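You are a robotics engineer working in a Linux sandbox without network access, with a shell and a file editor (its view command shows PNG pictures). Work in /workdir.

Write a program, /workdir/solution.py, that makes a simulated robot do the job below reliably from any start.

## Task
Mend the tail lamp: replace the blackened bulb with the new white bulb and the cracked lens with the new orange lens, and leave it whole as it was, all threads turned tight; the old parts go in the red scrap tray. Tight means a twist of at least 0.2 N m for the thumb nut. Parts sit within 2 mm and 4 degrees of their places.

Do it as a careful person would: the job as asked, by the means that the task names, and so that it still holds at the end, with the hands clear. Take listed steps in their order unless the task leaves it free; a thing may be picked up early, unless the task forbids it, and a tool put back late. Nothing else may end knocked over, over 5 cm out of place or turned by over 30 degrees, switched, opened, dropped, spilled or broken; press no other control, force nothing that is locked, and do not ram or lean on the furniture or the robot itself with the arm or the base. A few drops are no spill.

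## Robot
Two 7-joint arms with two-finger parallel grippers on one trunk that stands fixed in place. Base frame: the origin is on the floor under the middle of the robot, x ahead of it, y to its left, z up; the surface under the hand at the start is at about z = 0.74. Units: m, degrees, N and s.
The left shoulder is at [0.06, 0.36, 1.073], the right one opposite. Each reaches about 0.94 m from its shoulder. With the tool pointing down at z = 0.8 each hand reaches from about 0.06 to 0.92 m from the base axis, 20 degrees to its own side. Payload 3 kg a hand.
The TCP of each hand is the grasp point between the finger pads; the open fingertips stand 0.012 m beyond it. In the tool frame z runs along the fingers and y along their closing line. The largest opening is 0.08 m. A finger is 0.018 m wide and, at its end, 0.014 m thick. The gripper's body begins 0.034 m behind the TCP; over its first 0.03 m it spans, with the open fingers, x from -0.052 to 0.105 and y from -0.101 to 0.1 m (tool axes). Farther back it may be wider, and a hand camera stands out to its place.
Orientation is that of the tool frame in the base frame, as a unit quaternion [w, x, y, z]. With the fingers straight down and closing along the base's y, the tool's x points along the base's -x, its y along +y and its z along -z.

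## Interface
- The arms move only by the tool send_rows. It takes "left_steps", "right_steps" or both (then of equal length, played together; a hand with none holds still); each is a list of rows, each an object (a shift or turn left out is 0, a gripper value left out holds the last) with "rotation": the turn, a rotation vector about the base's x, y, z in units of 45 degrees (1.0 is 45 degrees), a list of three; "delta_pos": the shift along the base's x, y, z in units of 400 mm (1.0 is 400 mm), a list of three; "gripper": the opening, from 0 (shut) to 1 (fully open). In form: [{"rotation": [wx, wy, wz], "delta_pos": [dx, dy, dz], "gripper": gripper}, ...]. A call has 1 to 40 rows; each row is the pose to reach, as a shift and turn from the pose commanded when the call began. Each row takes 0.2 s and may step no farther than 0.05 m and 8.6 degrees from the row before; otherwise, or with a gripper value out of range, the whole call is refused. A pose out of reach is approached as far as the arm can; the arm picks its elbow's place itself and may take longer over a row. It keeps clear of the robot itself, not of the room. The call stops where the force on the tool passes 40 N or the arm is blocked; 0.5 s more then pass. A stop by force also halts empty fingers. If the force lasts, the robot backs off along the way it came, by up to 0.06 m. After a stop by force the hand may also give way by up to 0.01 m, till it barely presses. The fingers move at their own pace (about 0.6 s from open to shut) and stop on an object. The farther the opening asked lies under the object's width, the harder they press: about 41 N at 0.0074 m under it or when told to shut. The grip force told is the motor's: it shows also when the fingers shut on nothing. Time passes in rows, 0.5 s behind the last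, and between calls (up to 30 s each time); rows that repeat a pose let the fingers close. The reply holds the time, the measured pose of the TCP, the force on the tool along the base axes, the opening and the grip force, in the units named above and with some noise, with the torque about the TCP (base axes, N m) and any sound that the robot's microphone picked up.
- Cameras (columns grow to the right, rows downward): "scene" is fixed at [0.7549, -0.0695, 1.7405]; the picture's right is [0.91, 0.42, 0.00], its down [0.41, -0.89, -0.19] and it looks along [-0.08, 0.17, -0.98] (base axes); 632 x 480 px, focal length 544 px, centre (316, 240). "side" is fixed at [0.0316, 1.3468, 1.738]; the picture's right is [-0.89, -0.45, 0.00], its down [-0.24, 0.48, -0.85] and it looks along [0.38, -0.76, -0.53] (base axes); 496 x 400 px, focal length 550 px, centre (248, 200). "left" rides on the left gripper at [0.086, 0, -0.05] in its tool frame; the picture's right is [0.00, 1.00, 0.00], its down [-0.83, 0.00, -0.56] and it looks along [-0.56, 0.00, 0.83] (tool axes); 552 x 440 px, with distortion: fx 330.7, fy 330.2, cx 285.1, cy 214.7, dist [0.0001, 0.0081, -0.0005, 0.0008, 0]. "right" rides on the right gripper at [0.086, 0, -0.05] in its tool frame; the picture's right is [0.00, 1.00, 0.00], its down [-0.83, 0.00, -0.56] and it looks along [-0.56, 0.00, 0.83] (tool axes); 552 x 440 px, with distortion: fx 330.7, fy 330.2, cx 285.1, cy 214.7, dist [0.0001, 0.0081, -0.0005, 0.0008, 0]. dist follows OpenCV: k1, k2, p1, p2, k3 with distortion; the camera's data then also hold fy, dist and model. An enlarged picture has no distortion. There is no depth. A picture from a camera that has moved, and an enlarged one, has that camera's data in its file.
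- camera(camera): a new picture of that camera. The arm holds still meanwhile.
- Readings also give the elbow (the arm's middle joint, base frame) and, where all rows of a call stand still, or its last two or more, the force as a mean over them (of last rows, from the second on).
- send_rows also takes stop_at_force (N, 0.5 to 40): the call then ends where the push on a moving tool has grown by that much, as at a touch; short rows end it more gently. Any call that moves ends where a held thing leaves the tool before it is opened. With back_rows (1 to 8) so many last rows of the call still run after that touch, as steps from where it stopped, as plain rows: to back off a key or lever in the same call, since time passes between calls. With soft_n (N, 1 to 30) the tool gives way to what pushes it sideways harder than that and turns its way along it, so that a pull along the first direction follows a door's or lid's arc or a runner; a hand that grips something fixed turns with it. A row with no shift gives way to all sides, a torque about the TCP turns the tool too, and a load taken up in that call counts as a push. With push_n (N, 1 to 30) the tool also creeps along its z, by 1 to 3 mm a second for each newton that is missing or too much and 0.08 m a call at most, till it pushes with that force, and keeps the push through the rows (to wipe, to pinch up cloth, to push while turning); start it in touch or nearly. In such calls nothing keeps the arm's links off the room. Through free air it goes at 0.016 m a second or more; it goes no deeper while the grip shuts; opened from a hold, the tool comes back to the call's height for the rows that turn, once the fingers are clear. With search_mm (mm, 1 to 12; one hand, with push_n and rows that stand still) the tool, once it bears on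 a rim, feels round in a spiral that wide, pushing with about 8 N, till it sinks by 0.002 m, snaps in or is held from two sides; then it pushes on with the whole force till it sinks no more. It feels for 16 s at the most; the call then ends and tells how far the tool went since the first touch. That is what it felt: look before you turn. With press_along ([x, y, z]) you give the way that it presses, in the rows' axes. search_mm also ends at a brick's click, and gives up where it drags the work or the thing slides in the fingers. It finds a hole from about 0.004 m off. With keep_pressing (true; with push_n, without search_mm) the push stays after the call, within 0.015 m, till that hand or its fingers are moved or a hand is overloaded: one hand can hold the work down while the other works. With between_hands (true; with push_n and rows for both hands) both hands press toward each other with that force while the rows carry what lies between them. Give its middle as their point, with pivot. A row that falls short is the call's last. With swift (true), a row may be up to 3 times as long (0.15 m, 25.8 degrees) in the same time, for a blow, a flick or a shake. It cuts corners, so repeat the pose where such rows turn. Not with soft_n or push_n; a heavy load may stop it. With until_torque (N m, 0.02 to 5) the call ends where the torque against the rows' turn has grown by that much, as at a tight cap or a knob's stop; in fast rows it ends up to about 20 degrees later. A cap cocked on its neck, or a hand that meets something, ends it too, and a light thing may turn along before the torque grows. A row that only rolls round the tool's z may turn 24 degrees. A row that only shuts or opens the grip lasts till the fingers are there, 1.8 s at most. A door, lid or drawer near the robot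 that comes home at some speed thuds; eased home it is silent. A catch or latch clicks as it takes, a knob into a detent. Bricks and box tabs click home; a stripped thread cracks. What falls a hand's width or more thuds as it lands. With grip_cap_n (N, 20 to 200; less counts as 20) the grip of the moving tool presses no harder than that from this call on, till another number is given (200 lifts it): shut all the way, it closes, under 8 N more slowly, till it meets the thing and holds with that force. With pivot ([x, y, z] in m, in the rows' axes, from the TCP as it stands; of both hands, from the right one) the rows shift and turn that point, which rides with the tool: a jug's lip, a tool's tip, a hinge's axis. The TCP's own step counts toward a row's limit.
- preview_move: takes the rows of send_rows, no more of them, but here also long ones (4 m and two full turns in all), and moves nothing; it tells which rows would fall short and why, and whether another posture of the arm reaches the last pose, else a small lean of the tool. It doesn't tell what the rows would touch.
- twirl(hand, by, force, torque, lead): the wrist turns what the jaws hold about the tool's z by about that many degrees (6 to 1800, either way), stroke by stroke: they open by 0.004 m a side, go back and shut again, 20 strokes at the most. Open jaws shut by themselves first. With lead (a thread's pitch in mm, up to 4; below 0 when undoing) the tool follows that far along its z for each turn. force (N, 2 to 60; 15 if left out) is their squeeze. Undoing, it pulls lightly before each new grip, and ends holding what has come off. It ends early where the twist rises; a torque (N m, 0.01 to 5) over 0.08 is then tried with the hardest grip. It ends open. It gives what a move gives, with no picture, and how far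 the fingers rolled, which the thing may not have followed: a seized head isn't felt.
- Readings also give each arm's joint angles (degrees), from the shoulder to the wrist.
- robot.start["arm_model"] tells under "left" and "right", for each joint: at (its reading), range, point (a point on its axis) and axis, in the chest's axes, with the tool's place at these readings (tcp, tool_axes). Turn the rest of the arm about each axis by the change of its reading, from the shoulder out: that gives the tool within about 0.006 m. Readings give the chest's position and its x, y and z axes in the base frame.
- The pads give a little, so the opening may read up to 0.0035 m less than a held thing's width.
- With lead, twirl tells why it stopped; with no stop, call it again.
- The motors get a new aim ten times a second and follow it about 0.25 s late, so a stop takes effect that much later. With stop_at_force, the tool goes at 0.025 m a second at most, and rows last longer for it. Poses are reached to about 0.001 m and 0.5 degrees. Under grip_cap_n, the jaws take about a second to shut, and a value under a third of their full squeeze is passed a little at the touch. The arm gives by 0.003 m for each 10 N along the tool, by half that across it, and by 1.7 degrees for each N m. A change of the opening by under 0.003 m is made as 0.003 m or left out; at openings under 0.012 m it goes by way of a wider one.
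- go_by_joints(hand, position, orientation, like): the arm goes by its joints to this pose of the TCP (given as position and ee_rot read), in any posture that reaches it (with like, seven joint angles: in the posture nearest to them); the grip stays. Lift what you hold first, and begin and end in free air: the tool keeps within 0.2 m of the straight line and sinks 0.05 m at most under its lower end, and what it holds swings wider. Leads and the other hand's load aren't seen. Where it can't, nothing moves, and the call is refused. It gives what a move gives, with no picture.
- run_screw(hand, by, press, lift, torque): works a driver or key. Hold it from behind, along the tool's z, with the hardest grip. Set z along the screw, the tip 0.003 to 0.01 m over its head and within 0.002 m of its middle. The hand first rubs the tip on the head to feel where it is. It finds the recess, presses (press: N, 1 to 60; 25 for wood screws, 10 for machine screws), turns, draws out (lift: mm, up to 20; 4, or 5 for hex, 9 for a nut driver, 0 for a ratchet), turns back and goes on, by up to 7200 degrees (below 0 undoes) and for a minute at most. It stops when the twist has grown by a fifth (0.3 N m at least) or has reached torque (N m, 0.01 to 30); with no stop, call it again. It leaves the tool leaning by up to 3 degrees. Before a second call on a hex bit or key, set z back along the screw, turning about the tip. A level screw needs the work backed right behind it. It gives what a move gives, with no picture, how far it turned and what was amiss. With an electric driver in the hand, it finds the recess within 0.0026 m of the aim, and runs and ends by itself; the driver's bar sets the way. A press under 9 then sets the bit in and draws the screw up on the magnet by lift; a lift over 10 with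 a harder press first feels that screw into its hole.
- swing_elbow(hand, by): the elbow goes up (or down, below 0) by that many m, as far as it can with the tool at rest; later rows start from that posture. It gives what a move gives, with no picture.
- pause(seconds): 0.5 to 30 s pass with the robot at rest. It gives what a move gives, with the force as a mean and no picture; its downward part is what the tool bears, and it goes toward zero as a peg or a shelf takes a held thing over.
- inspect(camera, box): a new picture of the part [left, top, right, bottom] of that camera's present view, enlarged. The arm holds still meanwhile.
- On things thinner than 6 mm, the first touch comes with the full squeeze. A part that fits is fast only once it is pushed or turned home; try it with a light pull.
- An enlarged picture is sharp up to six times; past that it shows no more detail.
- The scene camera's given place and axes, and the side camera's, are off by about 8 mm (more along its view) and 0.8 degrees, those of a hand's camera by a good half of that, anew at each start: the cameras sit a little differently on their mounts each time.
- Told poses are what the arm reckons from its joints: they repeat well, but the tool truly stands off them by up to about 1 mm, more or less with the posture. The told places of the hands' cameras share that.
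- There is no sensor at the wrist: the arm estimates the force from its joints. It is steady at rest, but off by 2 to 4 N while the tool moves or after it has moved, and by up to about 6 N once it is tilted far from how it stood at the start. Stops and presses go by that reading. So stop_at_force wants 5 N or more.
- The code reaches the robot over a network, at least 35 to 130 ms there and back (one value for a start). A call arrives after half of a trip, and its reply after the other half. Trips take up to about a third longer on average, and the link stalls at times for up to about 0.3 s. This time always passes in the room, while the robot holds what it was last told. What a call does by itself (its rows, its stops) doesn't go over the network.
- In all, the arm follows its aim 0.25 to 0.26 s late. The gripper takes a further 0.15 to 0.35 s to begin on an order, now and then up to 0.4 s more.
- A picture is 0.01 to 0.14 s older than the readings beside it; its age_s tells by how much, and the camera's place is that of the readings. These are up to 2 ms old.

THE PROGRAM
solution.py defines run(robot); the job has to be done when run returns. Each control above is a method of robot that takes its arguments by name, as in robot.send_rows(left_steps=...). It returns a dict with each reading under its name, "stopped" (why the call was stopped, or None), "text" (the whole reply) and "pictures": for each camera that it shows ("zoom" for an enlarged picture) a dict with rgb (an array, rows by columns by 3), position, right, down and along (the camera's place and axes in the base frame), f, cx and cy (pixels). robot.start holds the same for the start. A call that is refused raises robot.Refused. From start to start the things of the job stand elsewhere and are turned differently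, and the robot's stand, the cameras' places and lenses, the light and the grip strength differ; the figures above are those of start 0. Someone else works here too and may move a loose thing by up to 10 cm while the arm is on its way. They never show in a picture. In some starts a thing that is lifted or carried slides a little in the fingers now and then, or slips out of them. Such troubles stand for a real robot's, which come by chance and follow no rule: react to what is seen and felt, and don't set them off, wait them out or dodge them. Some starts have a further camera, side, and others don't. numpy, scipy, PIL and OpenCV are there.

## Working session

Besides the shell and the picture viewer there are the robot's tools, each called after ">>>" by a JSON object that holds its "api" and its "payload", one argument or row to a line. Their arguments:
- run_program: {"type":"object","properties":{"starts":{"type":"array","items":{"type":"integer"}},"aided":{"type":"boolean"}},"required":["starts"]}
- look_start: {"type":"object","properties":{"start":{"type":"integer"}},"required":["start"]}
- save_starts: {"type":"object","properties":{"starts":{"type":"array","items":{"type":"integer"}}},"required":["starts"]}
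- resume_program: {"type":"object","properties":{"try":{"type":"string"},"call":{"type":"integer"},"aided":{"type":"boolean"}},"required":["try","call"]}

Start 0 reads:
time: 0.0
left_position: [0.5322, 0.2852, 1.019]
left_ee_rot: [0.0, 0.0, 1.0, 0.0]
left_force: [-0.1, 0.0, 0.1]
left_ft_torque: [0.01, -0.01, 0.0]
left_gripper_width: 0.0799
left_grip_force: 0.0
left_joint angles: [5.2, -8.2, 3.8, 136.2, 0.7, 51.9, 8.4]
left_elbow: [0.096, 0.3511, 1.3981]
right_position: [0.6314, -0.1991, 1.0881]
right_ee_rot: [0.0, 0.0, 1.0, 0.0]
right_force: [0.0, 0.0, 0.1]
right_ft_torque: [0.0, 0.0, 0.0]
right_gripper_width: 0.0799
right_grip_force: 0.1
right_joint angles: [10.7, 7.2, 5.2, 106.8, -0.7, 66.0, 16.2]
right_elbow: [0.1781, -0.3301, 1.3759]
chest position: [0.0002, 0.0002, 1.073]
chest axes: [[1.0, 0.0, 0.0], [0.0, 1.0, 0.0], [0.0, 0.0, 1.0]]
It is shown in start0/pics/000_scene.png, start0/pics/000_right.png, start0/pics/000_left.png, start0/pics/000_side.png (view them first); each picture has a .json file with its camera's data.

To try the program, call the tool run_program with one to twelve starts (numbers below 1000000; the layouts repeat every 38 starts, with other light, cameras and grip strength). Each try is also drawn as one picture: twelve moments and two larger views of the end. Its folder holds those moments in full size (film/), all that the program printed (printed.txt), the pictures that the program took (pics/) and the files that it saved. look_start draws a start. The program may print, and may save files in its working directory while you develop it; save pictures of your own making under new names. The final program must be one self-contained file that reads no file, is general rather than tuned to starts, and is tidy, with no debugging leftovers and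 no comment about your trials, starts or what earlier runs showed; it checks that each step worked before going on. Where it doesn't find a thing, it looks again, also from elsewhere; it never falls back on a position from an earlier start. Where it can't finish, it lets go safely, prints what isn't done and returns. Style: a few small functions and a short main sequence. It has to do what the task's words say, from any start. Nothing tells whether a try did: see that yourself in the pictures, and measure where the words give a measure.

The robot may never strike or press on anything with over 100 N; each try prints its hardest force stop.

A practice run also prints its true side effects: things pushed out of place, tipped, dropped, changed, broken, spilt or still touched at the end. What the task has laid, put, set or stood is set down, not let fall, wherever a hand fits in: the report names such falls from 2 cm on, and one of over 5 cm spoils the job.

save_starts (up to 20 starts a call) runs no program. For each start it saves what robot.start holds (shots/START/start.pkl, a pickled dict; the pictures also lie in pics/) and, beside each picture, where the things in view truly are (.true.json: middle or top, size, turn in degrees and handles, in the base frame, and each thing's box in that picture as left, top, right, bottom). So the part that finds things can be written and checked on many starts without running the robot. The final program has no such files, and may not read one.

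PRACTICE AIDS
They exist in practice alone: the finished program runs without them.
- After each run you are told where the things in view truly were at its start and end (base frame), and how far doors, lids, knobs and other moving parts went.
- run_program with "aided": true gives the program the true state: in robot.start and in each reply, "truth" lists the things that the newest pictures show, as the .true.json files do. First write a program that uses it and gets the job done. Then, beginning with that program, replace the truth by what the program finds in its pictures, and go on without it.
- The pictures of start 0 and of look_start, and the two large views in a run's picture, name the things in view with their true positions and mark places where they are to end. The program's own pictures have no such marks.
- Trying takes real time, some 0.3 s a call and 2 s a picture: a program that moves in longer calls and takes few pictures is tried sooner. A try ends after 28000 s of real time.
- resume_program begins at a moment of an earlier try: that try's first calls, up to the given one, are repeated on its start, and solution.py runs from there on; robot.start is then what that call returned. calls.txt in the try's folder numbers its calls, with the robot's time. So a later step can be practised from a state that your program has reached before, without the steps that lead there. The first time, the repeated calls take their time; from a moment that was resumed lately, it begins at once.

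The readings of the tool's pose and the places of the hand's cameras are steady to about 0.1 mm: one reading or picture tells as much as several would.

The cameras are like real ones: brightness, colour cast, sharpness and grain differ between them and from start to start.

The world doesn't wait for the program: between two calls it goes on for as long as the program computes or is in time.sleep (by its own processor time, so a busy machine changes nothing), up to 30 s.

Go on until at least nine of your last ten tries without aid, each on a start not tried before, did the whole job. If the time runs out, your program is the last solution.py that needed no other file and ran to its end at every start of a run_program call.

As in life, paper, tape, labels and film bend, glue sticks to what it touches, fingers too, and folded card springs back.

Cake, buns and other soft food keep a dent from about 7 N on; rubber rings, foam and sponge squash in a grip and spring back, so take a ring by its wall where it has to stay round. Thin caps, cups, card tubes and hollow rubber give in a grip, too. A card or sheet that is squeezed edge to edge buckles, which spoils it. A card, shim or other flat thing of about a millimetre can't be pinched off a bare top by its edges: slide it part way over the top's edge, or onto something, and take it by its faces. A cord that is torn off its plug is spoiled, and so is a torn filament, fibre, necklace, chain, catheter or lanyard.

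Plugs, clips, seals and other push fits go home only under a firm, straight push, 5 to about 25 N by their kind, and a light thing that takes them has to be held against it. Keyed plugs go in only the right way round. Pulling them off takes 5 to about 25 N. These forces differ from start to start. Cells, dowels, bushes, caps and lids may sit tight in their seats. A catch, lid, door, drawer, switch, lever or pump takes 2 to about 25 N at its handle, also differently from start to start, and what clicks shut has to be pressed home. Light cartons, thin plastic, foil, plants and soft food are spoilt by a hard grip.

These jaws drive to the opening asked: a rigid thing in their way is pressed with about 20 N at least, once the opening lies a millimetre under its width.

```bash
cd /workdir && ls -laR . | head -50 && for f in start0/pics/*.json; do echo $f; cat $f; echo; done; nproc; python3 -V
```

```text
.:
total 16
drwxr-xr-x  4 agent agent 4096 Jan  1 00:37 .
drwxr-xr-x 22 root  root  4096 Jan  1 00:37 ..
drwxr-xr-x  2 agent agent 4096 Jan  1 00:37 pics
drwxr-xr-x  3 agent agent 4096 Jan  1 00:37 start0

./pics:
total 8
drwxr-xr-x 2 agent agent 4096 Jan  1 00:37 .
drwxr-xr-x 4 agent agent 4096 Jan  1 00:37 ..

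./start0:
total 12
drwxr-xr-x 3 agent agent 4096 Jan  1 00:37 .
drwxr-xr-x 4 agent agent 4096 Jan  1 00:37 ..
drwxr-xr-x 2 agent agent 4096 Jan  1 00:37 pics

./start0/pics:
total 1420
drwxr-xr-x 2 agent agent   4096 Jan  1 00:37 .
drwxr-xr-x 3 agent agent   4096 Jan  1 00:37 ..
-rw-r--r-- 1 agent agent    274 Jan  1  1970 000_left.json
-rw-r--r-- 1 agent agent 297336 Jan  1  1970 000_left.png
-rw-r--r-- 1 agent agent    273 Jan  1  1970 000_right.json
-rw-r--r-- 1 agent agent 321823 Jan  1  1970 000_right.png
-rw-r--r-- 1 agent agent    196 Jan  1  1970 000_scene.json
-rw-r--r-- 1 agent agent 465866 Jan  1  1970 000_scene.png
-rw-r--r-- 1 agent agent    196 Jan  1  1970 000_side.json
-rw-r--r-- 1 agent agent 339485 Jan  1  1970 000_side.png
start0/pics/000_left.json
{"position": [0.4456, 0.2839, 1.0684], "right": [0.002, 1.0, -0.0008], "down": [0.8267, -0.0012, 0.5627], "along": [0.5627, -0.0018, -0.8267], "f": 330.7, "cx": 285.1, "cy": 214.7, "fy": 330.2, "dist": [0.0001, 0.0081, -0.0005, 0.0008, 0], "model": "radial", "age_s": 0.086}
start0/pics/000_right.json
{"position": [0.5461, -0.1986, 1.1393], "right": [0.001, 1.0, -0.0007], "down": [0.827, -0.0004, 0.5622], "along": [0.5622, -0.0011, -0.827], "f": 330.7, "cx": 285.1, "cy": 214.7, "fy": 330.2, "dist": [0.0001, 0.0081, -0.0005, 0.0008, 0], "model": "radial", "age_s": 0.113}
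start0/pics/000_scene.json
{"position": [0.7549, -0.0695, 1.7405], "right": [0.9085, 0.418, 0.0], "down": [0.4104, -0.892, -0.1893], "along": [-0.0791, 0.1719, -0.9819], "f": 544.3, "cx": 316.0, "cy": 240.0, "age_s": 0.087}
start0/pics/000_side.json
{"position": [0.0316, 1.3468, 1.738], "right": [-0.8928, -0.4504, 0.0], "down": [-0.2399, 0.4755, -0.8464], "along": [0.3812, -0.7557, -0.5326], "f": 549.5, "cx": 248.0, "cy": 200.0, "age_s": 0.1}
2
Python 3.13.15
```

View /workdir/start0/pics/000_scene.png

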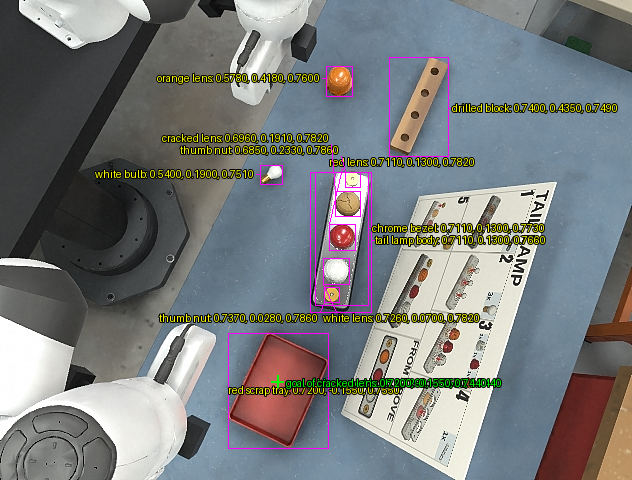

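View /workdir/start0/pics/000_right.png

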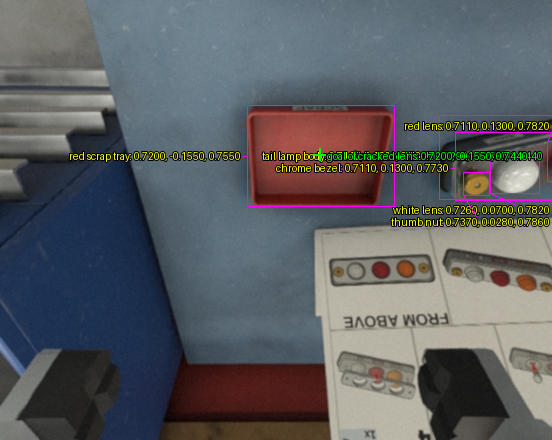

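View /workdir/start0/pics/000_left.png

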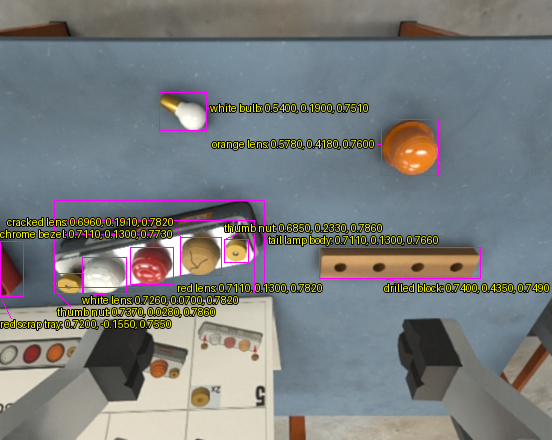

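View /workdir/start0/pics/000_side.png

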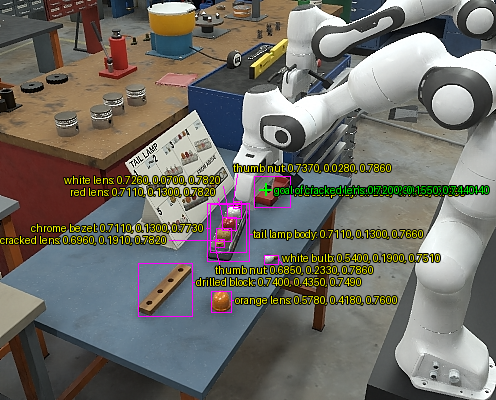

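>>> {"api": "save_starts", "payload": {
  "starts": [0,1,2,3,4,5,6,7,8,9,10,11,12,13,14,15,16,17,18,19]
}}

```text
shots/0: start.pkl, pics/000_scene.true.json, pics/000_right.true.json, pics/000_left.true.json, pics/000_side.true.json
shots/1: start.pkl, pics/000_scene.true.json, pics/000_right.true.json, pics/000_left.true.json, pics/000_side.true.json
shots/2: start.pkl, pics/000_scene.true.json, pics/000_right.true.json, pics/000_left.true.json, pics/000_side.true.json
shots/3: start.pkl, pics/000_scene.true.json, pics/000_right.true.json, pics/000_left.true.json, pics/000_side.true.json
shots/4: start.pkl, pics/000_scene.true.json, pics/000_right.true.json, pics/000_left.true.json, pics/000_side.true.json
shots/5: start.pkl, pics/000_scene.true.json, pics/000_right.true.json, pics/000_left.true.json, pics/000_side.true.json
shots/6: start.pkl, pics/000_scene.true.json, pics/000_right.true.json, pics/000_left.true.json, pics/000_side.true.json
shots/7: start.pkl, pics/000_scene.true.json, pics/000_right.true.json, pics/000_left.true.json, pics/000_side.true.json
shots/8: start.pkl, pics/000_scene.true.json, pics/000_right.true.json, pics/000_left.true.json, pics/000_side.true.json
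shots/9: start.pkl, pics/000_scene.true.json, pics/000_right.true.json, pics/000_left.true.json, pics/000_side.true.json
shots/10: start.pkl, pics/000_scene.true.json, pics/000_right.true.json, pics/000_left.true.json, pics/000_side.true.json
shots/11: start.pkl, pics/000_scene.true.json, pics/000_right.true.json, pics/000_left.true.json, pics/000_side.true.json
shots/12: start.pkl, pics/000_scene.true.json, pics/000_right.true.json, pics/000_left.true.json, pics/000_side.true.json
shots/13: start.pkl, pics/000_scene.true.json, pics/000_right.true.json, pics/000_left.true.json, pics/000_side.true.json
shots/14: start.pkl, pics/000_scene.true.json, pics/000_right.true.json, pics/000_left.true.json, pics/000_side.true.json
shots/15: start.pkl, pics/000_scene.true.json, pics/000_right.true.json, pics/000_left.true.json, pics/000_side.true.json
shots/16: start.pkl, pics/000_scene.true.json, pics/000_right.true.json, pics/000_left.true.json, pics/000_side.true.json
shots/17: start.pkl, pics/000_scene.true.json, pics/000_right.true.json, pics/000_left.true.json, pics/000_side.true.json
shots/18: start.pkl, pics/000_scene.true.json, pics/000_right.true.json, pics/000_left.true.json, pics/000_side.true.json
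shots/19: start.pkl, pics/000_scene.true.json, pics/000_right.true.json, pics/000_left.true.json, pics/000_side.true.json
```

>>> {"api": "save_starts", "payload": {
  "starts": [20,21,22,23,24,25,26,27,28,29,30,31,32,33,34,35,36,37]
}}

```text
shots/20: start.pkl, pics/000_scene.true.json, pics/000_right.true.json, pics/000_left.true.json, pics/000_side.true.json
shots/21: start.pkl, pics/000_scene.true.json, pics/000_right.true.json, pics/000_left.true.json, pics/000_side.true.json
shots/22: start.pkl, pics/000_scene.true.json, pics/000_right.true.json, pics/000_left.true.json, pics/000_side.true.json
shots/23: start.pkl, pics/000_scene.true.json, pics/000_right.true.json, pics/000_left.true.json, pics/000_side.true.json
shots/24: start.pkl, pics/000_scene.true.json, pics/000_right.true.json, pics/000_left.true.json, pics/000_side.true.json
shots/25: start.pkl, pics/000_scene.true.json, pics/000_right.true.json, pics/000_left.true.json, pics/000_side.true.json
shots/26: start.pkl, pics/000_scene.true.json, pics/000_right.true.json, pics/000_left.true.json, pics/000_side.true.json
shots/27: start.pkl, pics/000_scene.true.json, pics/000_right.true.json, pics/000_left.true.json, pics/000_side.true.json
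shots/28: start.pkl, pics/000_scene.true.json, pics/000_right.true.json, pics/000_left.true.json, pics/000_side.true.json
shots/29: start.pkl, pics/000_scene.true.json, pics/000_right.true.json, pics/000_left.true.json, pics/000_side.true.json
shots/30: start.pkl, pics/000_scene.true.json, pics/000_right.true.json, pics/000_left.true.json, pics/000_side.true.json
shots/31: start.pkl, pics/000_scene.true.json, pics/000_right.true.json, pics/000_left.true.json, pics/000_side.true.json
shots/32: start.pkl, pics/000_scene.true.json, pics/000_right.true.json, pics/000_left.true.json, pics/000_side.true.json
shots/33: start.pkl, pics/000_scene.true.json, pics/000_right.true.json, pics/000_left.true.json, pics/000_side.true.json
shots/34: start.pkl, pics/000_scene.true.json, pics/000_right.true.json, pics/000_left.true.json, pics/000_side.true.json
shots/35: start.pkl, pics/000_scene.true.json, pics/000_right.true.json, pics/000_left.true.json, pics/000_side.true.json
shots/36: start.pkl, pics/000_scene.true.json, pics/000_right.true.json, pics/000_left.true.json, pics/000_side.true.json
shots/37: start.pkl, pics/000_scene.true.json, pics/000_right.true.json, pics/000_left.true.json, pics/000_side.true.json
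```

```bash
cd /workdir && ls shots/0 shots/0/pics; cat shots/0/pics/000_scene.true.json; echo; python3 -c "
import pickle
d=pickle.load(open('shots/0/start.pkl','rb'))
for k,v in d.items():
    if k=='pictures':
        for c,p in v.items(): print(c,{a:(b if a!='rgb' else b.shape) for a,b in p.items()})
    else: print(k,repr(v))
"
```

```text
shots/0:
pics
start.pkl

shots/0/pics:
000_left.json
000_left.png
000_left.true.json
000_right.json
000_right.png
000_right.true.json
000_scene.json
000_scene.png
000_scene.true.json
000_side.json
000_side.png
000_side.true.json
{"time_s": 0.0, "things": [{"name": "tail lamp body", "centre": [0.711, 0.13, 0.766], "size": [0.256, 0.072, 0.052], "yaw": -76.0, "tilt": 0, "foot_top_z": [0.74, 0.792], "box": [310, 172, 371, 312]}, {"name": "orange lens", "centre": [0.578, 0.418, 0.76], "size": [0.052, 0.052, 0.04], "yaw": 21.0, "tilt": 0, "foot_top_z": [0.74, 0.78], "box": [326, 66, 352, 96]}, {"name": "red lens", "centre": [0.711, 0.13, 0.782], "size": [0.052, 0.052, 0.04], "yaw": -76.0, "tilt": 0, "foot_top_z": [0.762, 0.802], "box": [329, 224, 355, 250]}, {"name": "white lens", "centre": [0.726, 0.07, 0.782], "size": [0.052, 0.052, 0.04], "yaw": -76.0, "tilt": 0, "foot_top_z": [0.762, 0.802], "box": [323, 258, 349, 284]}, {"name": "chrome bezel", "centre": [0.711, 0.13, 0.773], "size": [0.24, 0.057, 0.01], "yaw": -76.0, "tilt": 0, "foot_top_z": [0.768, 0.778], "box": [315, 172, 368, 305]}, {"name": "white bulb", "centre": [0.54, 0.19, 0.751], "size": [0.026, 0.026, 0.044], "yaw": -178.0, "tilt": 80, "foot_top_z": [0.732, 0.77], "box": [260, 165, 282, 184]}, {"name": "thumb nut", "centre": [0.685, 0.233, 0.786], "size": [0.026, 0.026, 0.015], "yaw": -76.0, "tilt": 0, "foot_top_z": [0.778, 0.793], "box": [345, 172, 360, 187]}, {"name":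 "thumb nut", "centre": [0.737, 0.028, 0.786], "size": [0.026, 0.026, 0.015], "yaw": -76.0, "tilt": 0, "foot_top_z": [0.778, 0.793], "box": [324, 287, 339, 302]}, {"name": "cracked lens", "centre": [0.696, 0.191, 0.782], "size": [0.052, 0.052, 0.04], "yaw": -76.0, "tilt": 0, "foot_top_z": [0.762, 0.802], "box": [335, 191, 360, 216]}, {"name": "red scrap tray inside", "top": [0.72, -0.155, 0.744], "size": [0.148, 0.108], "yaw": -90.0}, {"name": "red scrap tray", "centre": [0.72, -0.155, 0.755], "size": [0.16, 0.12, 0.03], "yaw": -90.0, "tilt": 0, "foot_top_z": [0.74, 0.77], "box": [228, 333, 328, 448]}, {"name": "drilled block", "centre": [0.74, 0.435, 0.749], "size": [0.2, 0.04, 0.018], "yaw": -90.0, "tilt": 0, "foot_top_z": [0.74, 0.758], "box": [389, 57, 448, 156]}]}
stopped None
text 'time: 0.0\nleft_position: [0.5322, 0.2852, 1.019]\nleft_ee_rot: [0.0, 0.0, 1.0, 0.0]\nleft_force: [-0.1, 0.0, 0.1]\nleft_ft_torque: [0.01, -0.01, 0.0]\nleft_gripper_width: 0.0799\nleft_grip_force: 0.0\nleft_joint angles: [5.2, -8.2, 3.8, 136.2, 0.7, 51.9, 8.4]\nleft_elbow: [0.096, 0.3511, 1.3981]\nright_position: [0.6314, -0.1991, 1.0881]\nright_ee_rot: [0.0, 0.0, 1.0, 0.0]\nright_force: [0.0, 0.0, 0.1]\nright_ft_torque: [0.0, 0.0, 0.0]\nright_gripper_width: 0.0799\nright_grip_force: 0.1\nright_joint angles: [10.7, 7.2, 5.2, 106.8, -0.7, 66.0, 16.2]\nright_elbow: [0.1781, -0.3301, 1.3759]\nchest position: [0.0002, 0.0002, 1.073]\nchest axes: [[1.0, 0.0, 0.0], [0.0, 1.0, 0.0], [0.0, 0.0, 1.0]]'
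time 0.0
left_position [0.5322, 0.2852, 1.019]
left_ee_rot [0.0, 0.0, 1.0, 0.0]
left_force [-0.1, 0.0, 0.1]
left_ft_torque [0.01, -0.01, 0.0]
left_gripper_width 0.0799
left_grip_force 0.0
left_joint angles [5.2, -8.2, 3.8, 136.2, 0.7, 51.9, 8.4]
left_elbow [0.096, 0.3511, 1.3981]
right_position [0.6314, -0.1991, 1.0881]
right_ee_rot [0.0, 0.0, 1.0, 0.0]
right_force [0.0, 0.0, 0.1]
right_ft_torque [0.0, 0.0, 0.0]
right_gripper_width 0.0799
right_grip_force 0.1
right_joint angles [10.7, 7.2, 5.2, 106.8, -0.7, 66.0, 16.2]
right_elbow [0.1781, -0.3301, 1.3759]
chest position [0.0002, 0.0002, 1.073]
chest axes [[1.0, 0.0, 0.0], [0.0, 1.0, 0.0], [0.0, 0.0, 1.0]]
scene {'position': array([ 0.7549, -0.0695,  1.7405]), 'right': array([0.9085, 0.418 , 0.    ]), 'down': array([ 0.4104, -0.892 , -0.1893]), 'along': array([-0.0791,  0.1719, -0.9819]), 'f': 544.3, 'cx': 316.0, 'cy': 240.0, 'age_s': 0.087, 'rgb': (480, 632, 3)}
right {'position': array([ 0.5461, -0.1986,  1.1393]), 'right': array([ 1.e-03,  1.e+00, -7.e-04]), 'down': array([ 8.270e-01, -4.000e-04,  5.622e-01]), 'along': array([ 0.5622, -0.0011, -0.827 ]), 'f': 330.7, 'cx': 285.1, 'cy': 214.7, 'fy': 330.2, 'dist': array([ 0.0001,  0.0081, -0.0005,  0.0008,  0.    ]), 'model': 'radial', 'age_s': 0.113, 'rgb': (440, 552, 3)}
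left {'position': array([0.4456, 0.2839, 1.0684]), 'right': array([ 2.e-03,  1.e+00, -8.e-04]), 'down': array([ 0.8267, -0.0012,  0.5627]), 'along': array([ 0.5627, -0.0018, -0.8267]), 'f': 330.7, 'cx': 285.1, 'cy': 214.7, 'fy': 330.2, 'dist': array([ 0.0001,  0.0081, -0.0005,  0.0008,  0.    ]), 'model': 'radial', 'age_s': 0.086, 'rgb': (440, 552, 3)}
side {'position': array([0.0316, 1.3468, 1.738 ]), 'right': array([-0.8928, -0.4504,  0.    ]), 'down': array([-0.2399,  0.4755, -0.8464]), 'along': array([ 0.3812, -0.7557, -0.5326]), 'f': 549.5, 'cx': 248.0, 'cy': 200.0, 'age_s': 0.1, 'rgb': (400, 496, 3)}
arm_model {'left': {'at': [5.19, -8.21, 3.75, 136.23, 0.68, 51.94, 8.44], 'range': [[-164.0, 164.0], [-99.0, 99.0], [-164.0, 164.0], [6.0, 174.0], [-164.0, 164.0], [-33.0, 179.0], [-209.0, 119.0]], 'point': [[0.06, 0.36, 0.0], [0.06, 0.36, 0.0], [0.0151, 0.3641, 0.3128], [0.0957, 0.3513, 0.3245], [0.445, 0.2982, 0.1529], [0.445, 0.2982, 0.1529], [0.5321, 0.2852, 0.0459]], 'axis': [[0.0, 0.0, -1.0], [0.0905, 0.9959, 0.0], [0.1422, -0.0129, -0.9897], [0.1548, 0.9879, 0.0093], [-0.779, 0.1162, 0.6161], [0.1476, 0.9891, 0.0], [-0.0004, 0.0001, 1.0]], 'slides': [False, False, False, False, False, False, False], 'tcp': [0.5321, 0.2852, -0.0541], 'tool_axes': [[-1.0, 0.0008, -0.0004], [0.0008, 1.0, -0.0001], [0.0004, -0.0001, -1.0]]}, 'right': {'at': [10.74, 7.24, 5.22, 106.81, -0.71, 66.0, 16.18], 'range': [[-164.0, 164.0], [-99.0, 99.0], [-164.0, 164.0], [6.0, 174.0], [-164.0, 164.0], [-33.0, 179.0], [-209.0, 119.0]], 'point': [[0.06, -0.36, 0.0], [0.06, -0.36, 0.0], [0.0991, -0.3526, 0.3135], [0.1778, -0.33, 0.3031], [0.5471, -0.2237, 0.2221], [0.5471, -0.2237, 0.2221], [0.6316, -0.1991, 0.1151]], 'axis': [[0.0, 0.0, 1.0], [-0.1864, 0.9825, 0.0], [0.1239, 0.0235, 0.992], [-0.2743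, 0.9616, 0.0115], [0.8771, 0.255, -0.4071], [-0.2791, 0.9603, 0.0002], [-0.0005, 0.0, -1.0]], 'slides': [False, False, False, False, False, False, False], 'tcp': [0.6315, -0.1991, 0.0151], 'tool_axes': [[-1.0, -0.0005, 0.0005], [-0.0005, 1.0, 0.0], [-0.0005, 0.0, -1.0]]}}
```

```bash
cd /workdir && mkdir -p tmp && python3 -c "
import pickle,numpy as np,cv2
for g in range(0,38,12):
    ims=[]
    for s in range(g,min(g+12,38)):
        d=pickle.load(open(f'shots/{s}/start.pkl','rb'))
        im=cv2.resize(np.ascontiguousarray(d['pictures']['scene']['rgb'][:,:,::-1]),(500,380),interpolation=cv2.INTER_AREA)
        cv2.putText(im,str(s),(5,25),0,0.9,(0,255,255),2)
        ims.append(im)
    while len(ims)<12: ims.append(ims[0]*0)
    cv2.imwrite(f'tmp/m{g}.png',np.vstack([np.hstack(ims[i:i+4]) for i in (0,4,8)]))
"
```

```text
(no output)
```

View /workdir/tmp/m0.png

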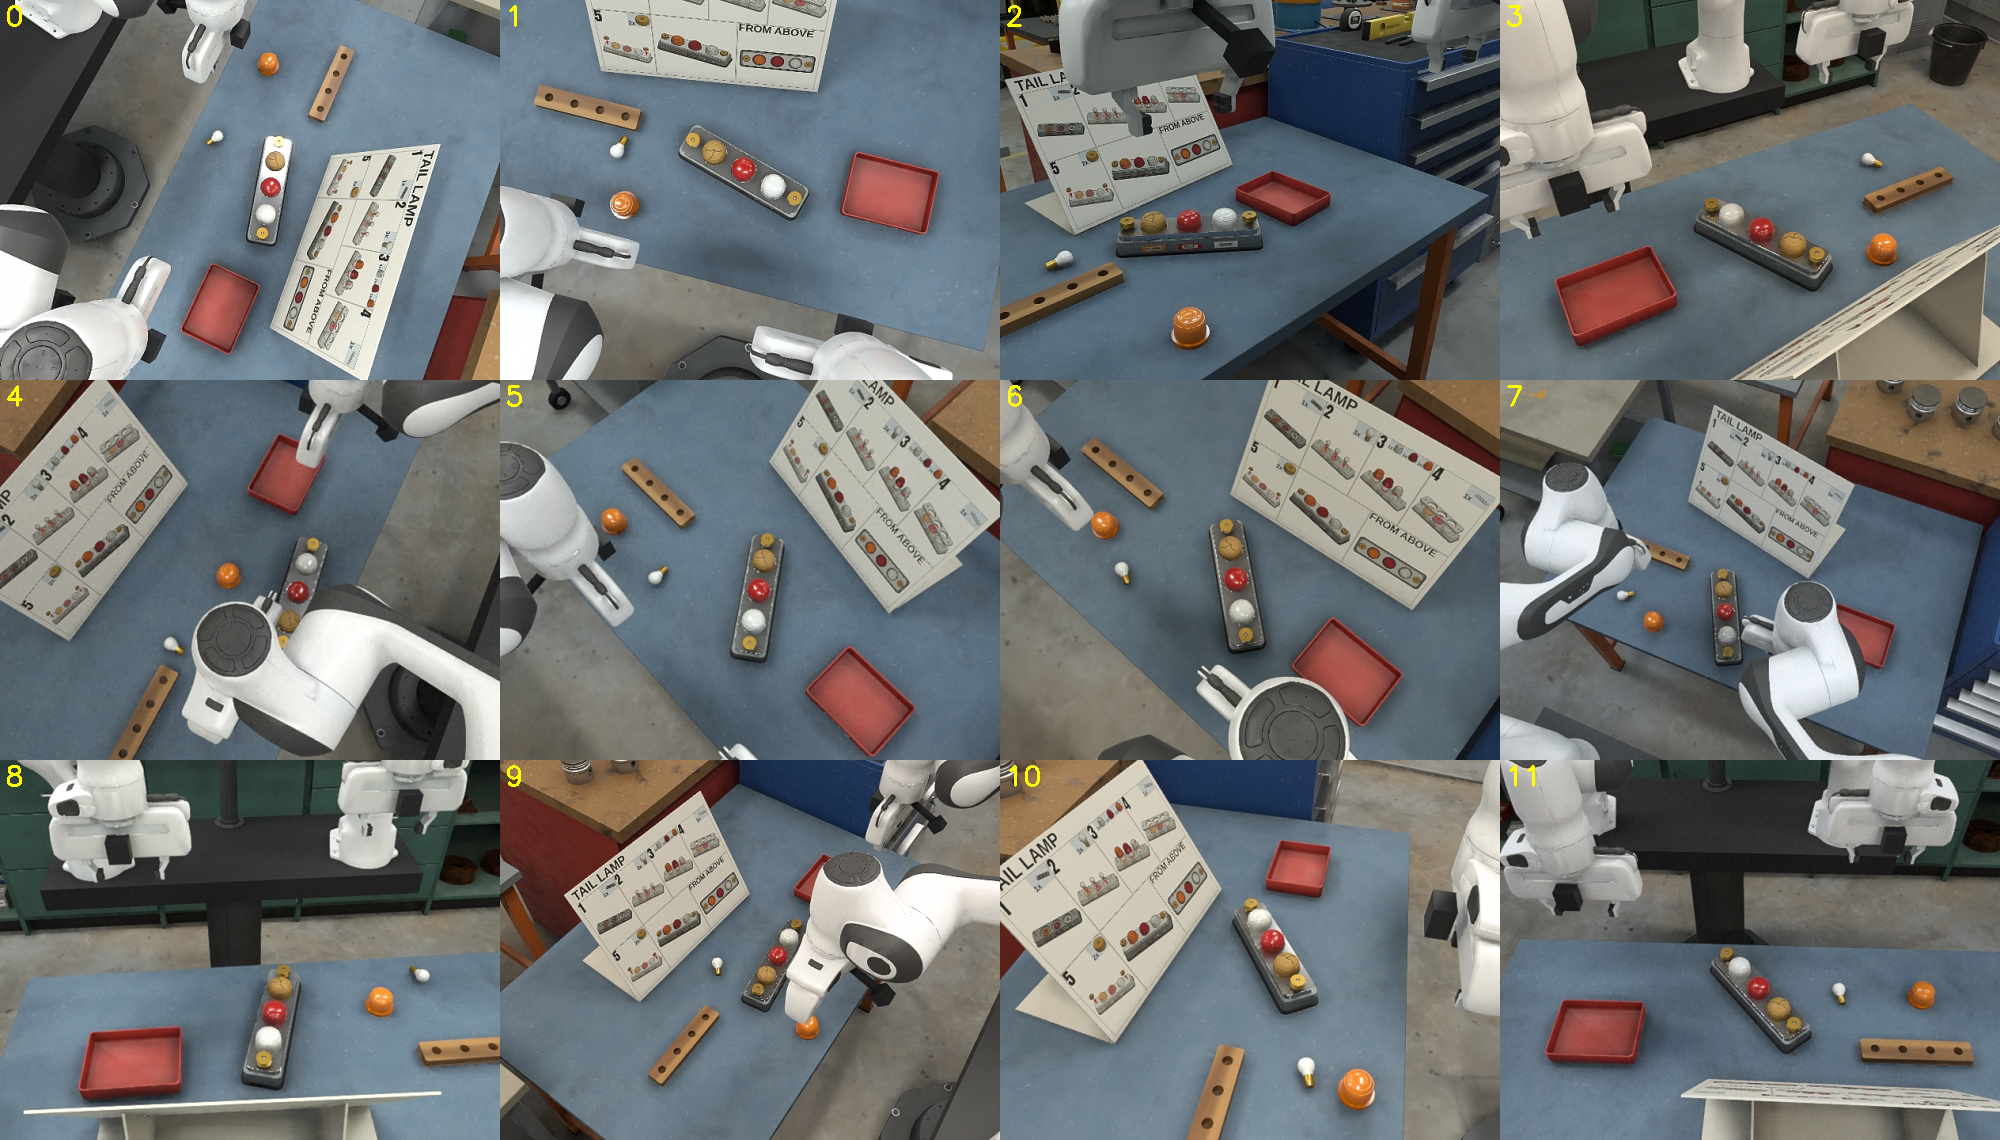

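View /workdir/tmp/m12.png

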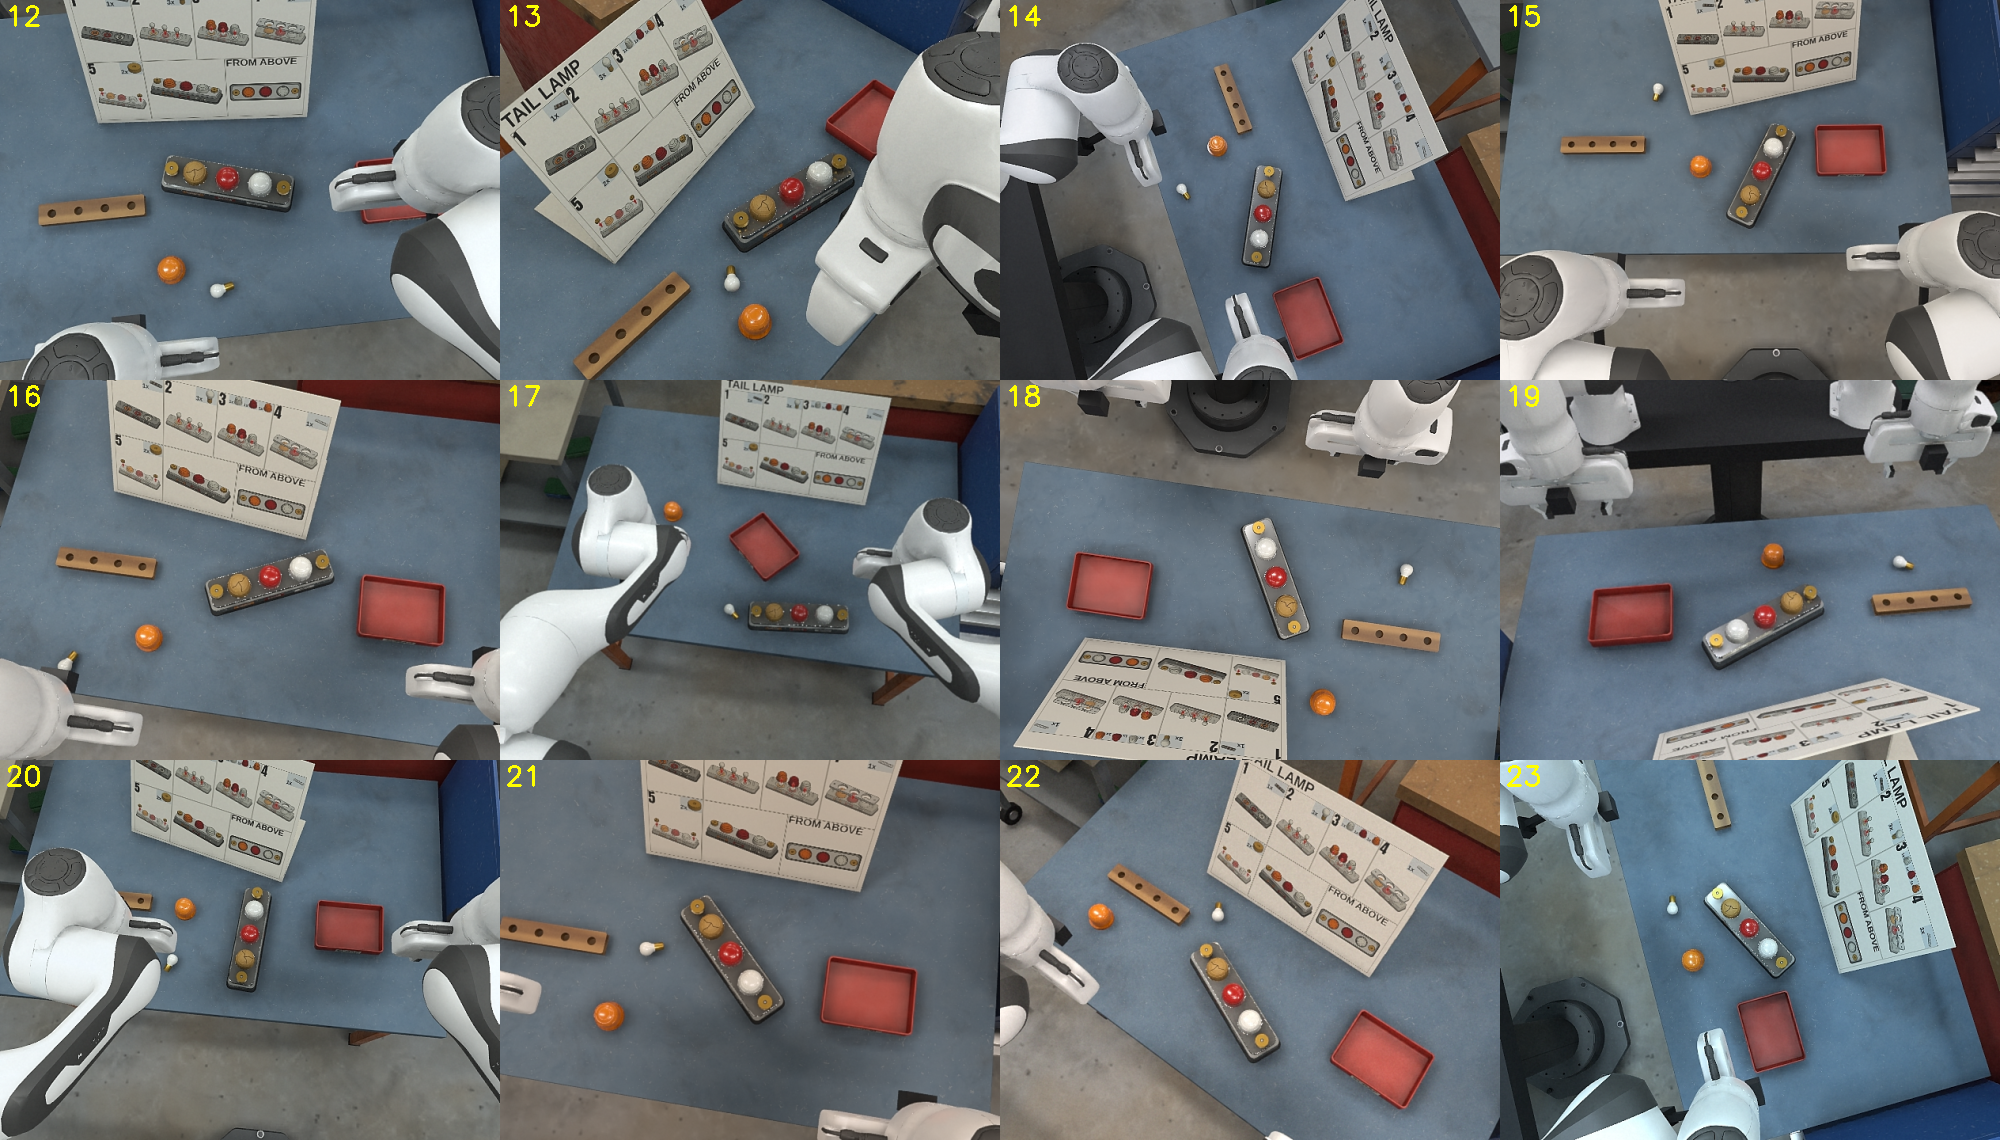

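```bash
cd /workdir && cat > tmp/tr.py <<'E'
import json,glob,pickle,numpy as np
def truth(s):
    out={}
    for f in sorted(glob.glob(f'/workdir/shots/{s}/pics/*.true.json')):
        for t in json.load(open(f))['things']:
            key=(t['name'],tuple(t.get('centre',t.get('top'))))
            out[key]=t
    return list(out.values())
def start(s): return pickle.load(open(f'/workdir/shots/{s}/start.pkl','rb'))
E
cd tmp; python3 -c "
from tr import *
for s in range(38):
    T=truth(s); d=start(s)
    o=[]
    for n in ['tail lamp body','orange lens','cracked lens','white bulb','red scrap tray','drilled block']:
        for t in T:
            if t['name']==n: o.append('%s %.2f %.2f %.3f %d'%(n.split()[0][:4],*t['centre'][:2],t['foot_top_z'][0],t['yaw']))
    print(s,' | '.join(o), set(t['name'] for t in T)-set(t['name'] for t in truth(0)))
"
```

```text
0 tail 0.71 0.13 0.740 -76 | oran 0.58 0.42 0.740 21 | crac 0.70 0.19 0.762 -76 | whit 0.54 0.19 0.732 -178 | red 0.72 -0.15 0.740 -90 | dril 0.74 0.43 0.740 -90 set()
1 tail 0.64 0.12 0.740 -106 | oran 0.53 0.32 0.740 11 | crac 0.66 0.18 0.762 -106 | whit 0.63 0.36 0.732 -73 | red 0.67 -0.15 0.740 -90 | dril 0.69 0.43 0.740 -90 set()
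2 tail 0.79 0.09 0.740 -126 | oran 0.60 0.23 0.740 -26 | crac 0.83 0.14 0.762 -126 | whit 0.88 0.29 0.732 28 | red 0.79 -0.14 0.740 5 | dril 0.79 0.34 0.740 -90 set()
3 tail 0.63 0.15 0.740 -152 | oran 0.74 0.33 0.740 5 | crac 0.69 0.18 0.762 -152 | whit 0.53 0.48 0.732 -25 | red 0.62 -0.10 0.740 -90 | dril 0.64 0.48 0.740 -90 {'tail lamp leaflet'}
4 tail 0.53 0.09 0.740 -81 | oran 0.68 0.11 0.740 -179 | crac 0.52 0.15 0.762 -81 | whit 0.70 0.29 0.732 113 | red 0.67 -0.15 0.740 -90 | dril 0.69 0.43 0.740 -90 set()
5 tail 0.73 0.12 0.740 -144 | oran 0.63 0.44 0.740 79 | crac 0.78 0.15 0.762 -144 | whit 0.62 0.29 0.732 -52 | red 0.72 -0.15 0.740 -90 | dril 0.74 0.43 0.740 -90 set()
6 tail 0.76 0.05 0.740 -129 | oran 0.69 0.33 0.740 -125 | crac 0.80 0.10 0.762 -129 | whit 0.64 0.23 0.732 -173 | red 0.77 -0.20 0.740 -90 | dril 0.79 0.39 0.740 -90 set()
7 tail 0.54 0.18 0.740 -153 | oran 0.46 0.34 0.740 -86 | crac 0.60 0.21 0.762 -153 | whit 0.49 0.45 0.732 -111 | red 0.62 -0.15 0.740 -90 | dril 0.64 0.43 0.740 -90 set()
8 tail 0.66 0.04 0.740 -16 | oran 0.62 0.25 0.740 64 | crac 0.60 0.06 0.762 -16 | whit 0.54 0.35 0.732 145 | red 0.72 -0.20 0.740 -90 | dril 0.74 0.39 0.740 -90 {'tail lamp leaflet'}
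9 tail 0.64 0.14 0.740 -83 | oran 0.49 0.25 0.740 -142 | crac 0.63 0.20 0.762 -83 | whit 0.75 0.23 0.732 73 | red 0.67 -0.15 0.740 -90 | dril 0.69 0.43 0.740 -90 set()
10 tail 0.77 0.02 0.740 -55 | oran 0.60 0.26 0.740 151 | crac 0.74 0.07 0.762 -55 | whit 0.67 0.25 0.732 52 | red 0.77 -0.26 0.740 -90 | dril 0.79 0.34 0.740 -90 set()
11 tail 0.63 0.14 0.740 -141 | oran 0.61 0.47 0.740 0 | crac 0.68 0.18 0.762 -141 | whit 0.61 0.31 0.732 -48 | red 0.72 -0.15 0.740 -90 | dril 0.74 0.43 0.740 -90 {'tail lamp leaflet'}
12 tail 0.77 0.12 0.740 -106 | oran 0.61 0.24 0.740 151 | crac 0.78 0.18 0.762 -106 | whit 0.57 0.15 0.732 -133 | red 0.72 -0.20 0.740 -90 | dril 0.74 0.39 0.740 -90 set()
13 tail 0.81 0.10 0.740 -102 | oran 0.71 0.30 0.740 -3 | crac 0.83 0.16 0.762 -102 | whit 0.79 0.28 0.732 -99 | red 0.82 -0.15 0.740 -90 | dril 0.84 0.43 0.740 -90 set()
14 tail 0.70 0.01 0.740 -118 | oran 0.66 0.22 0.740 -112 | crac 0.73 0.06 0.762 -118 | whit 0.54 0.14 0.732 -131 | red 0.72 -0.26 0.740 -90 | dril 0.74 0.34 0.740 -90 set()
15 tail 0.71 0.06 0.740 -26 | oran 0.73 0.20 0.740 34 | crac 0.66 0.08 0.762 -26 | whit 0.93 0.31 0.732 107 | red 0.77 -0.15 0.740 -90 set()
16 tail 0.74 0.05 0.740 -66 | oran 0.60 0.27 0.740 162 | crac 0.72 0.11 0.762 -66 | whit 0.54 0.41 0.732 -82 | red 0.72 -0.20 0.740 -90 set()
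17 tail 0.58 0.02 0.740 -85 | oran 0.83 0.39 0.740 -29 | crac 0.57 0.08 0.762 -85 | whit 0.57 0.19 0.732 174 | red 0.76 0.13 0.740 -134 | dril 0.74 0.43 0.740 -90 set()
18 tail 0.71 0.23 0.740 -152 | oran 0.94 0.36 0.740 135 | crac 0.76 0.26 0.762 -152 | whit 0.66 0.50 0.732 -69 | red 0.77 -0.10 0.740 -90 | dril 0.79 0.48 0.740 -90 set()
19 tail 0.71 0.01 0.740 -65 | oran 0.55 0.04 0.740 -142 | crac 0.69 0.06 0.762 -65 | whit 0.59 0.33 0.732 7 | red 0.67 -0.26 0.740 -90 | dril 0.69 0.34 0.740 -90 set()
20 tail 0.72 0.08 0.740 -4 | oran 0.78 0.25 0.740 -168 | crac 0.66 0.09 0.762 -4 | whit 0.64 0.27 0.732 99 | red 0.77 -0.15 0.740 -90 | dril 0.79 0.43 0.740 -90 set()
21 tail 0.75 0.00 0.740 -136 | oran 0.61 0.20 0.740 108 | crac 0.80 0.04 0.762 -136 | whit 0.75 0.15 0.732 -125 | red 0.72 -0.26 0.740 -90 | dril 0.74 0.34 0.740 -90 set()
22 tail 0.70 0.14 0.740 -114 | oran 0.69 0.48 0.740 -156 | crac 0.73 0.20 0.762 -114 | whit 0.84 0.28 0.732 -24 | red 0.77 -0.15 0.740 -90 | dril 0.79 0.43 0.740 -90 set()
23 tail 0.78 0.13 0.740 -63 | oran 0.64 0.10 0.740 -70 | crac 0.76 0.19 0.762 -63 | whit 0.63 0.24 0.732 20 | red 0.77 -0.10 0.740 -90 | dril 0.79 0.48 0.740 -90 set()
24 tail 0.74 -0.06 0.740 -89 | oran 0.65 0.22 0.740 116 | crac 0.74 0.01 0.762 -89 | whit 0.74 0.16 0.732 -11 | red 0.77 -0.30 0.740 -90 | dril 0.79 0.28 0.740 -90 set()
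25 tail 0.64 0.07 0.740 -99 | oran 0.60 0.34 0.740 42 | crac 0.65 0.14 0.762 -99 | whit 0.69 0.26 0.732 102 | red 0.72 -0.15 0.740 -90 | dril 0.74 0.43 0.740 -90 {'tail lamp leaflet'}
26 tail 0.68 -0.07 0.740 -109 | oran 0.60 0.29 0.740 -90 | crac 0.69 -0.01 0.762 -109 | whit 0.50 0.05 0.732 67 | red 0.67 -0.30 0.740 -90 | dril 0.69 0.28 0.740 -90 {'tail lamp leaflet'}
27 tail 0.74 0.03 0.740 -111 | oran 0.87 0.21 0.740 154 | crac 0.76 0.09 0.762 -111 | whit 0.70 0.27 0.732 24 | red 0.82 -0.20 0.740 -90 set()
28 tail 0.57 -0.01 0.740 -80 | oran 0.46 0.35 0.740 19 | crac 0.56 0.05 0.762 -80 | whit 0.54 0.27 0.732 2 | red 0.62 -0.26 0.740 -90 | dril 0.64 0.34 0.740 -90 {'tail lamp leaflet'}
29 tail 0.62 0.22 0.740 -104 | oran 0.81 0.24 0.740 105 | crac 0.63 0.28 0.762 -104 | whit 0.74 0.33 0.732 158 | red 0.72 -0.10 0.740 -90 | dril 0.74 0.48 0.740 -90 set()
30 tail 0.78 0.12 0.740 -55 | oran 0.62 0.22 0.740 158 | crac 0.74 0.17 0.762 -55 | whit 0.70 0.32 0.732 52 | red 0.77 -0.15 0.740 -90 | dril 0.79 0.43 0.740 -90 set()
31 tail 0.76 0.10 0.740 -111 | oran 0.60 0.35 0.740 45 | crac 0.79 0.16 0.762 -111 | whit 0.92 0.18 0.732 -9 | red 0.77 -0.15 0.740 -90 | dril 0.79 0.43 0.740 -90 set()
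32 tail 0.60 0.05 0.740 -77 | oran 0.54 0.25 0.740 13 | crac 0.59 0.11 0.762 -77 | whit 0.78 0.26 0.732 3 | red 0.67 -0.20 0.740 -90 | dril 0.69 0.39 0.740 -90 set()
33 tail 0.74 0.13 0.740 -105 | oran 0.60 0.50 0.740 123 | crac 0.76 0.19 0.762 -105 | whit 0.60 0.34 0.732 -138 | red 0.72 -0.10 0.740 -90 | dril 0.74 0.48 0.740 -90 set()
34 tail 0.57 0.17 0.740 -23 | oran 0.48 0.41 0.740 125 | crac 0.52 0.20 0.762 -23 | whit 0.54 0.35 0.732 -135 | red 0.62 -0.15 0.740 -90 | dril 0.60 0.41 0.740 -91 set()
35 tail 0.57 0.03 0.740 -100 | oran 0.71 0.15 0.740 154 | crac 0.58 0.09 0.762 -100 | whit 0.55 0.26 0.732 110 | red 0.67 -0.26 0.740 -90 | dril 0.69 0.34 0.740 -90 {'tail lamp leaflet'}
36 tail 0.55 0.30 0.740 -94 | oran 0.67 0.06 0.740 -29 | crac 0.55 0.36 0.762 -94 | whit 0.64 0.21 0.732 141 | red 0.63 -0.12 0.740 -75 set()
37 tail 0.67 0.04 0.740 -76 | oran 0.65 0.30 0.740 168 | crac 0.65 0.10 0.762 -76 | whit 0.71 0.42 0.732 71 | dril 0.84 0.34 0.740 -90 set()
```

```bash
cd /workdir && cat > solution.py <<'E'
import numpy as np, json
def run(robot):
    p=robot.start['pictures']['scene']
    print(p['rgb'].shape)
    for t in robot.start['truth']: print(t)
    for box in ([370,0,632,200],[370,100,632,300],[340,20,500,140],[420,60,580,180],[480,120,632,240],[340,80,480,200],[420,160,580,290],[270,180,390,370]):
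        r=robot.inspect(camera='scene',box=box)
        print(r['text'])
        print({k:(v if k!='rgb' else v.shape) for k,v in r['pictures']['zoom'].items()})
E
```

```text
(no output)
```

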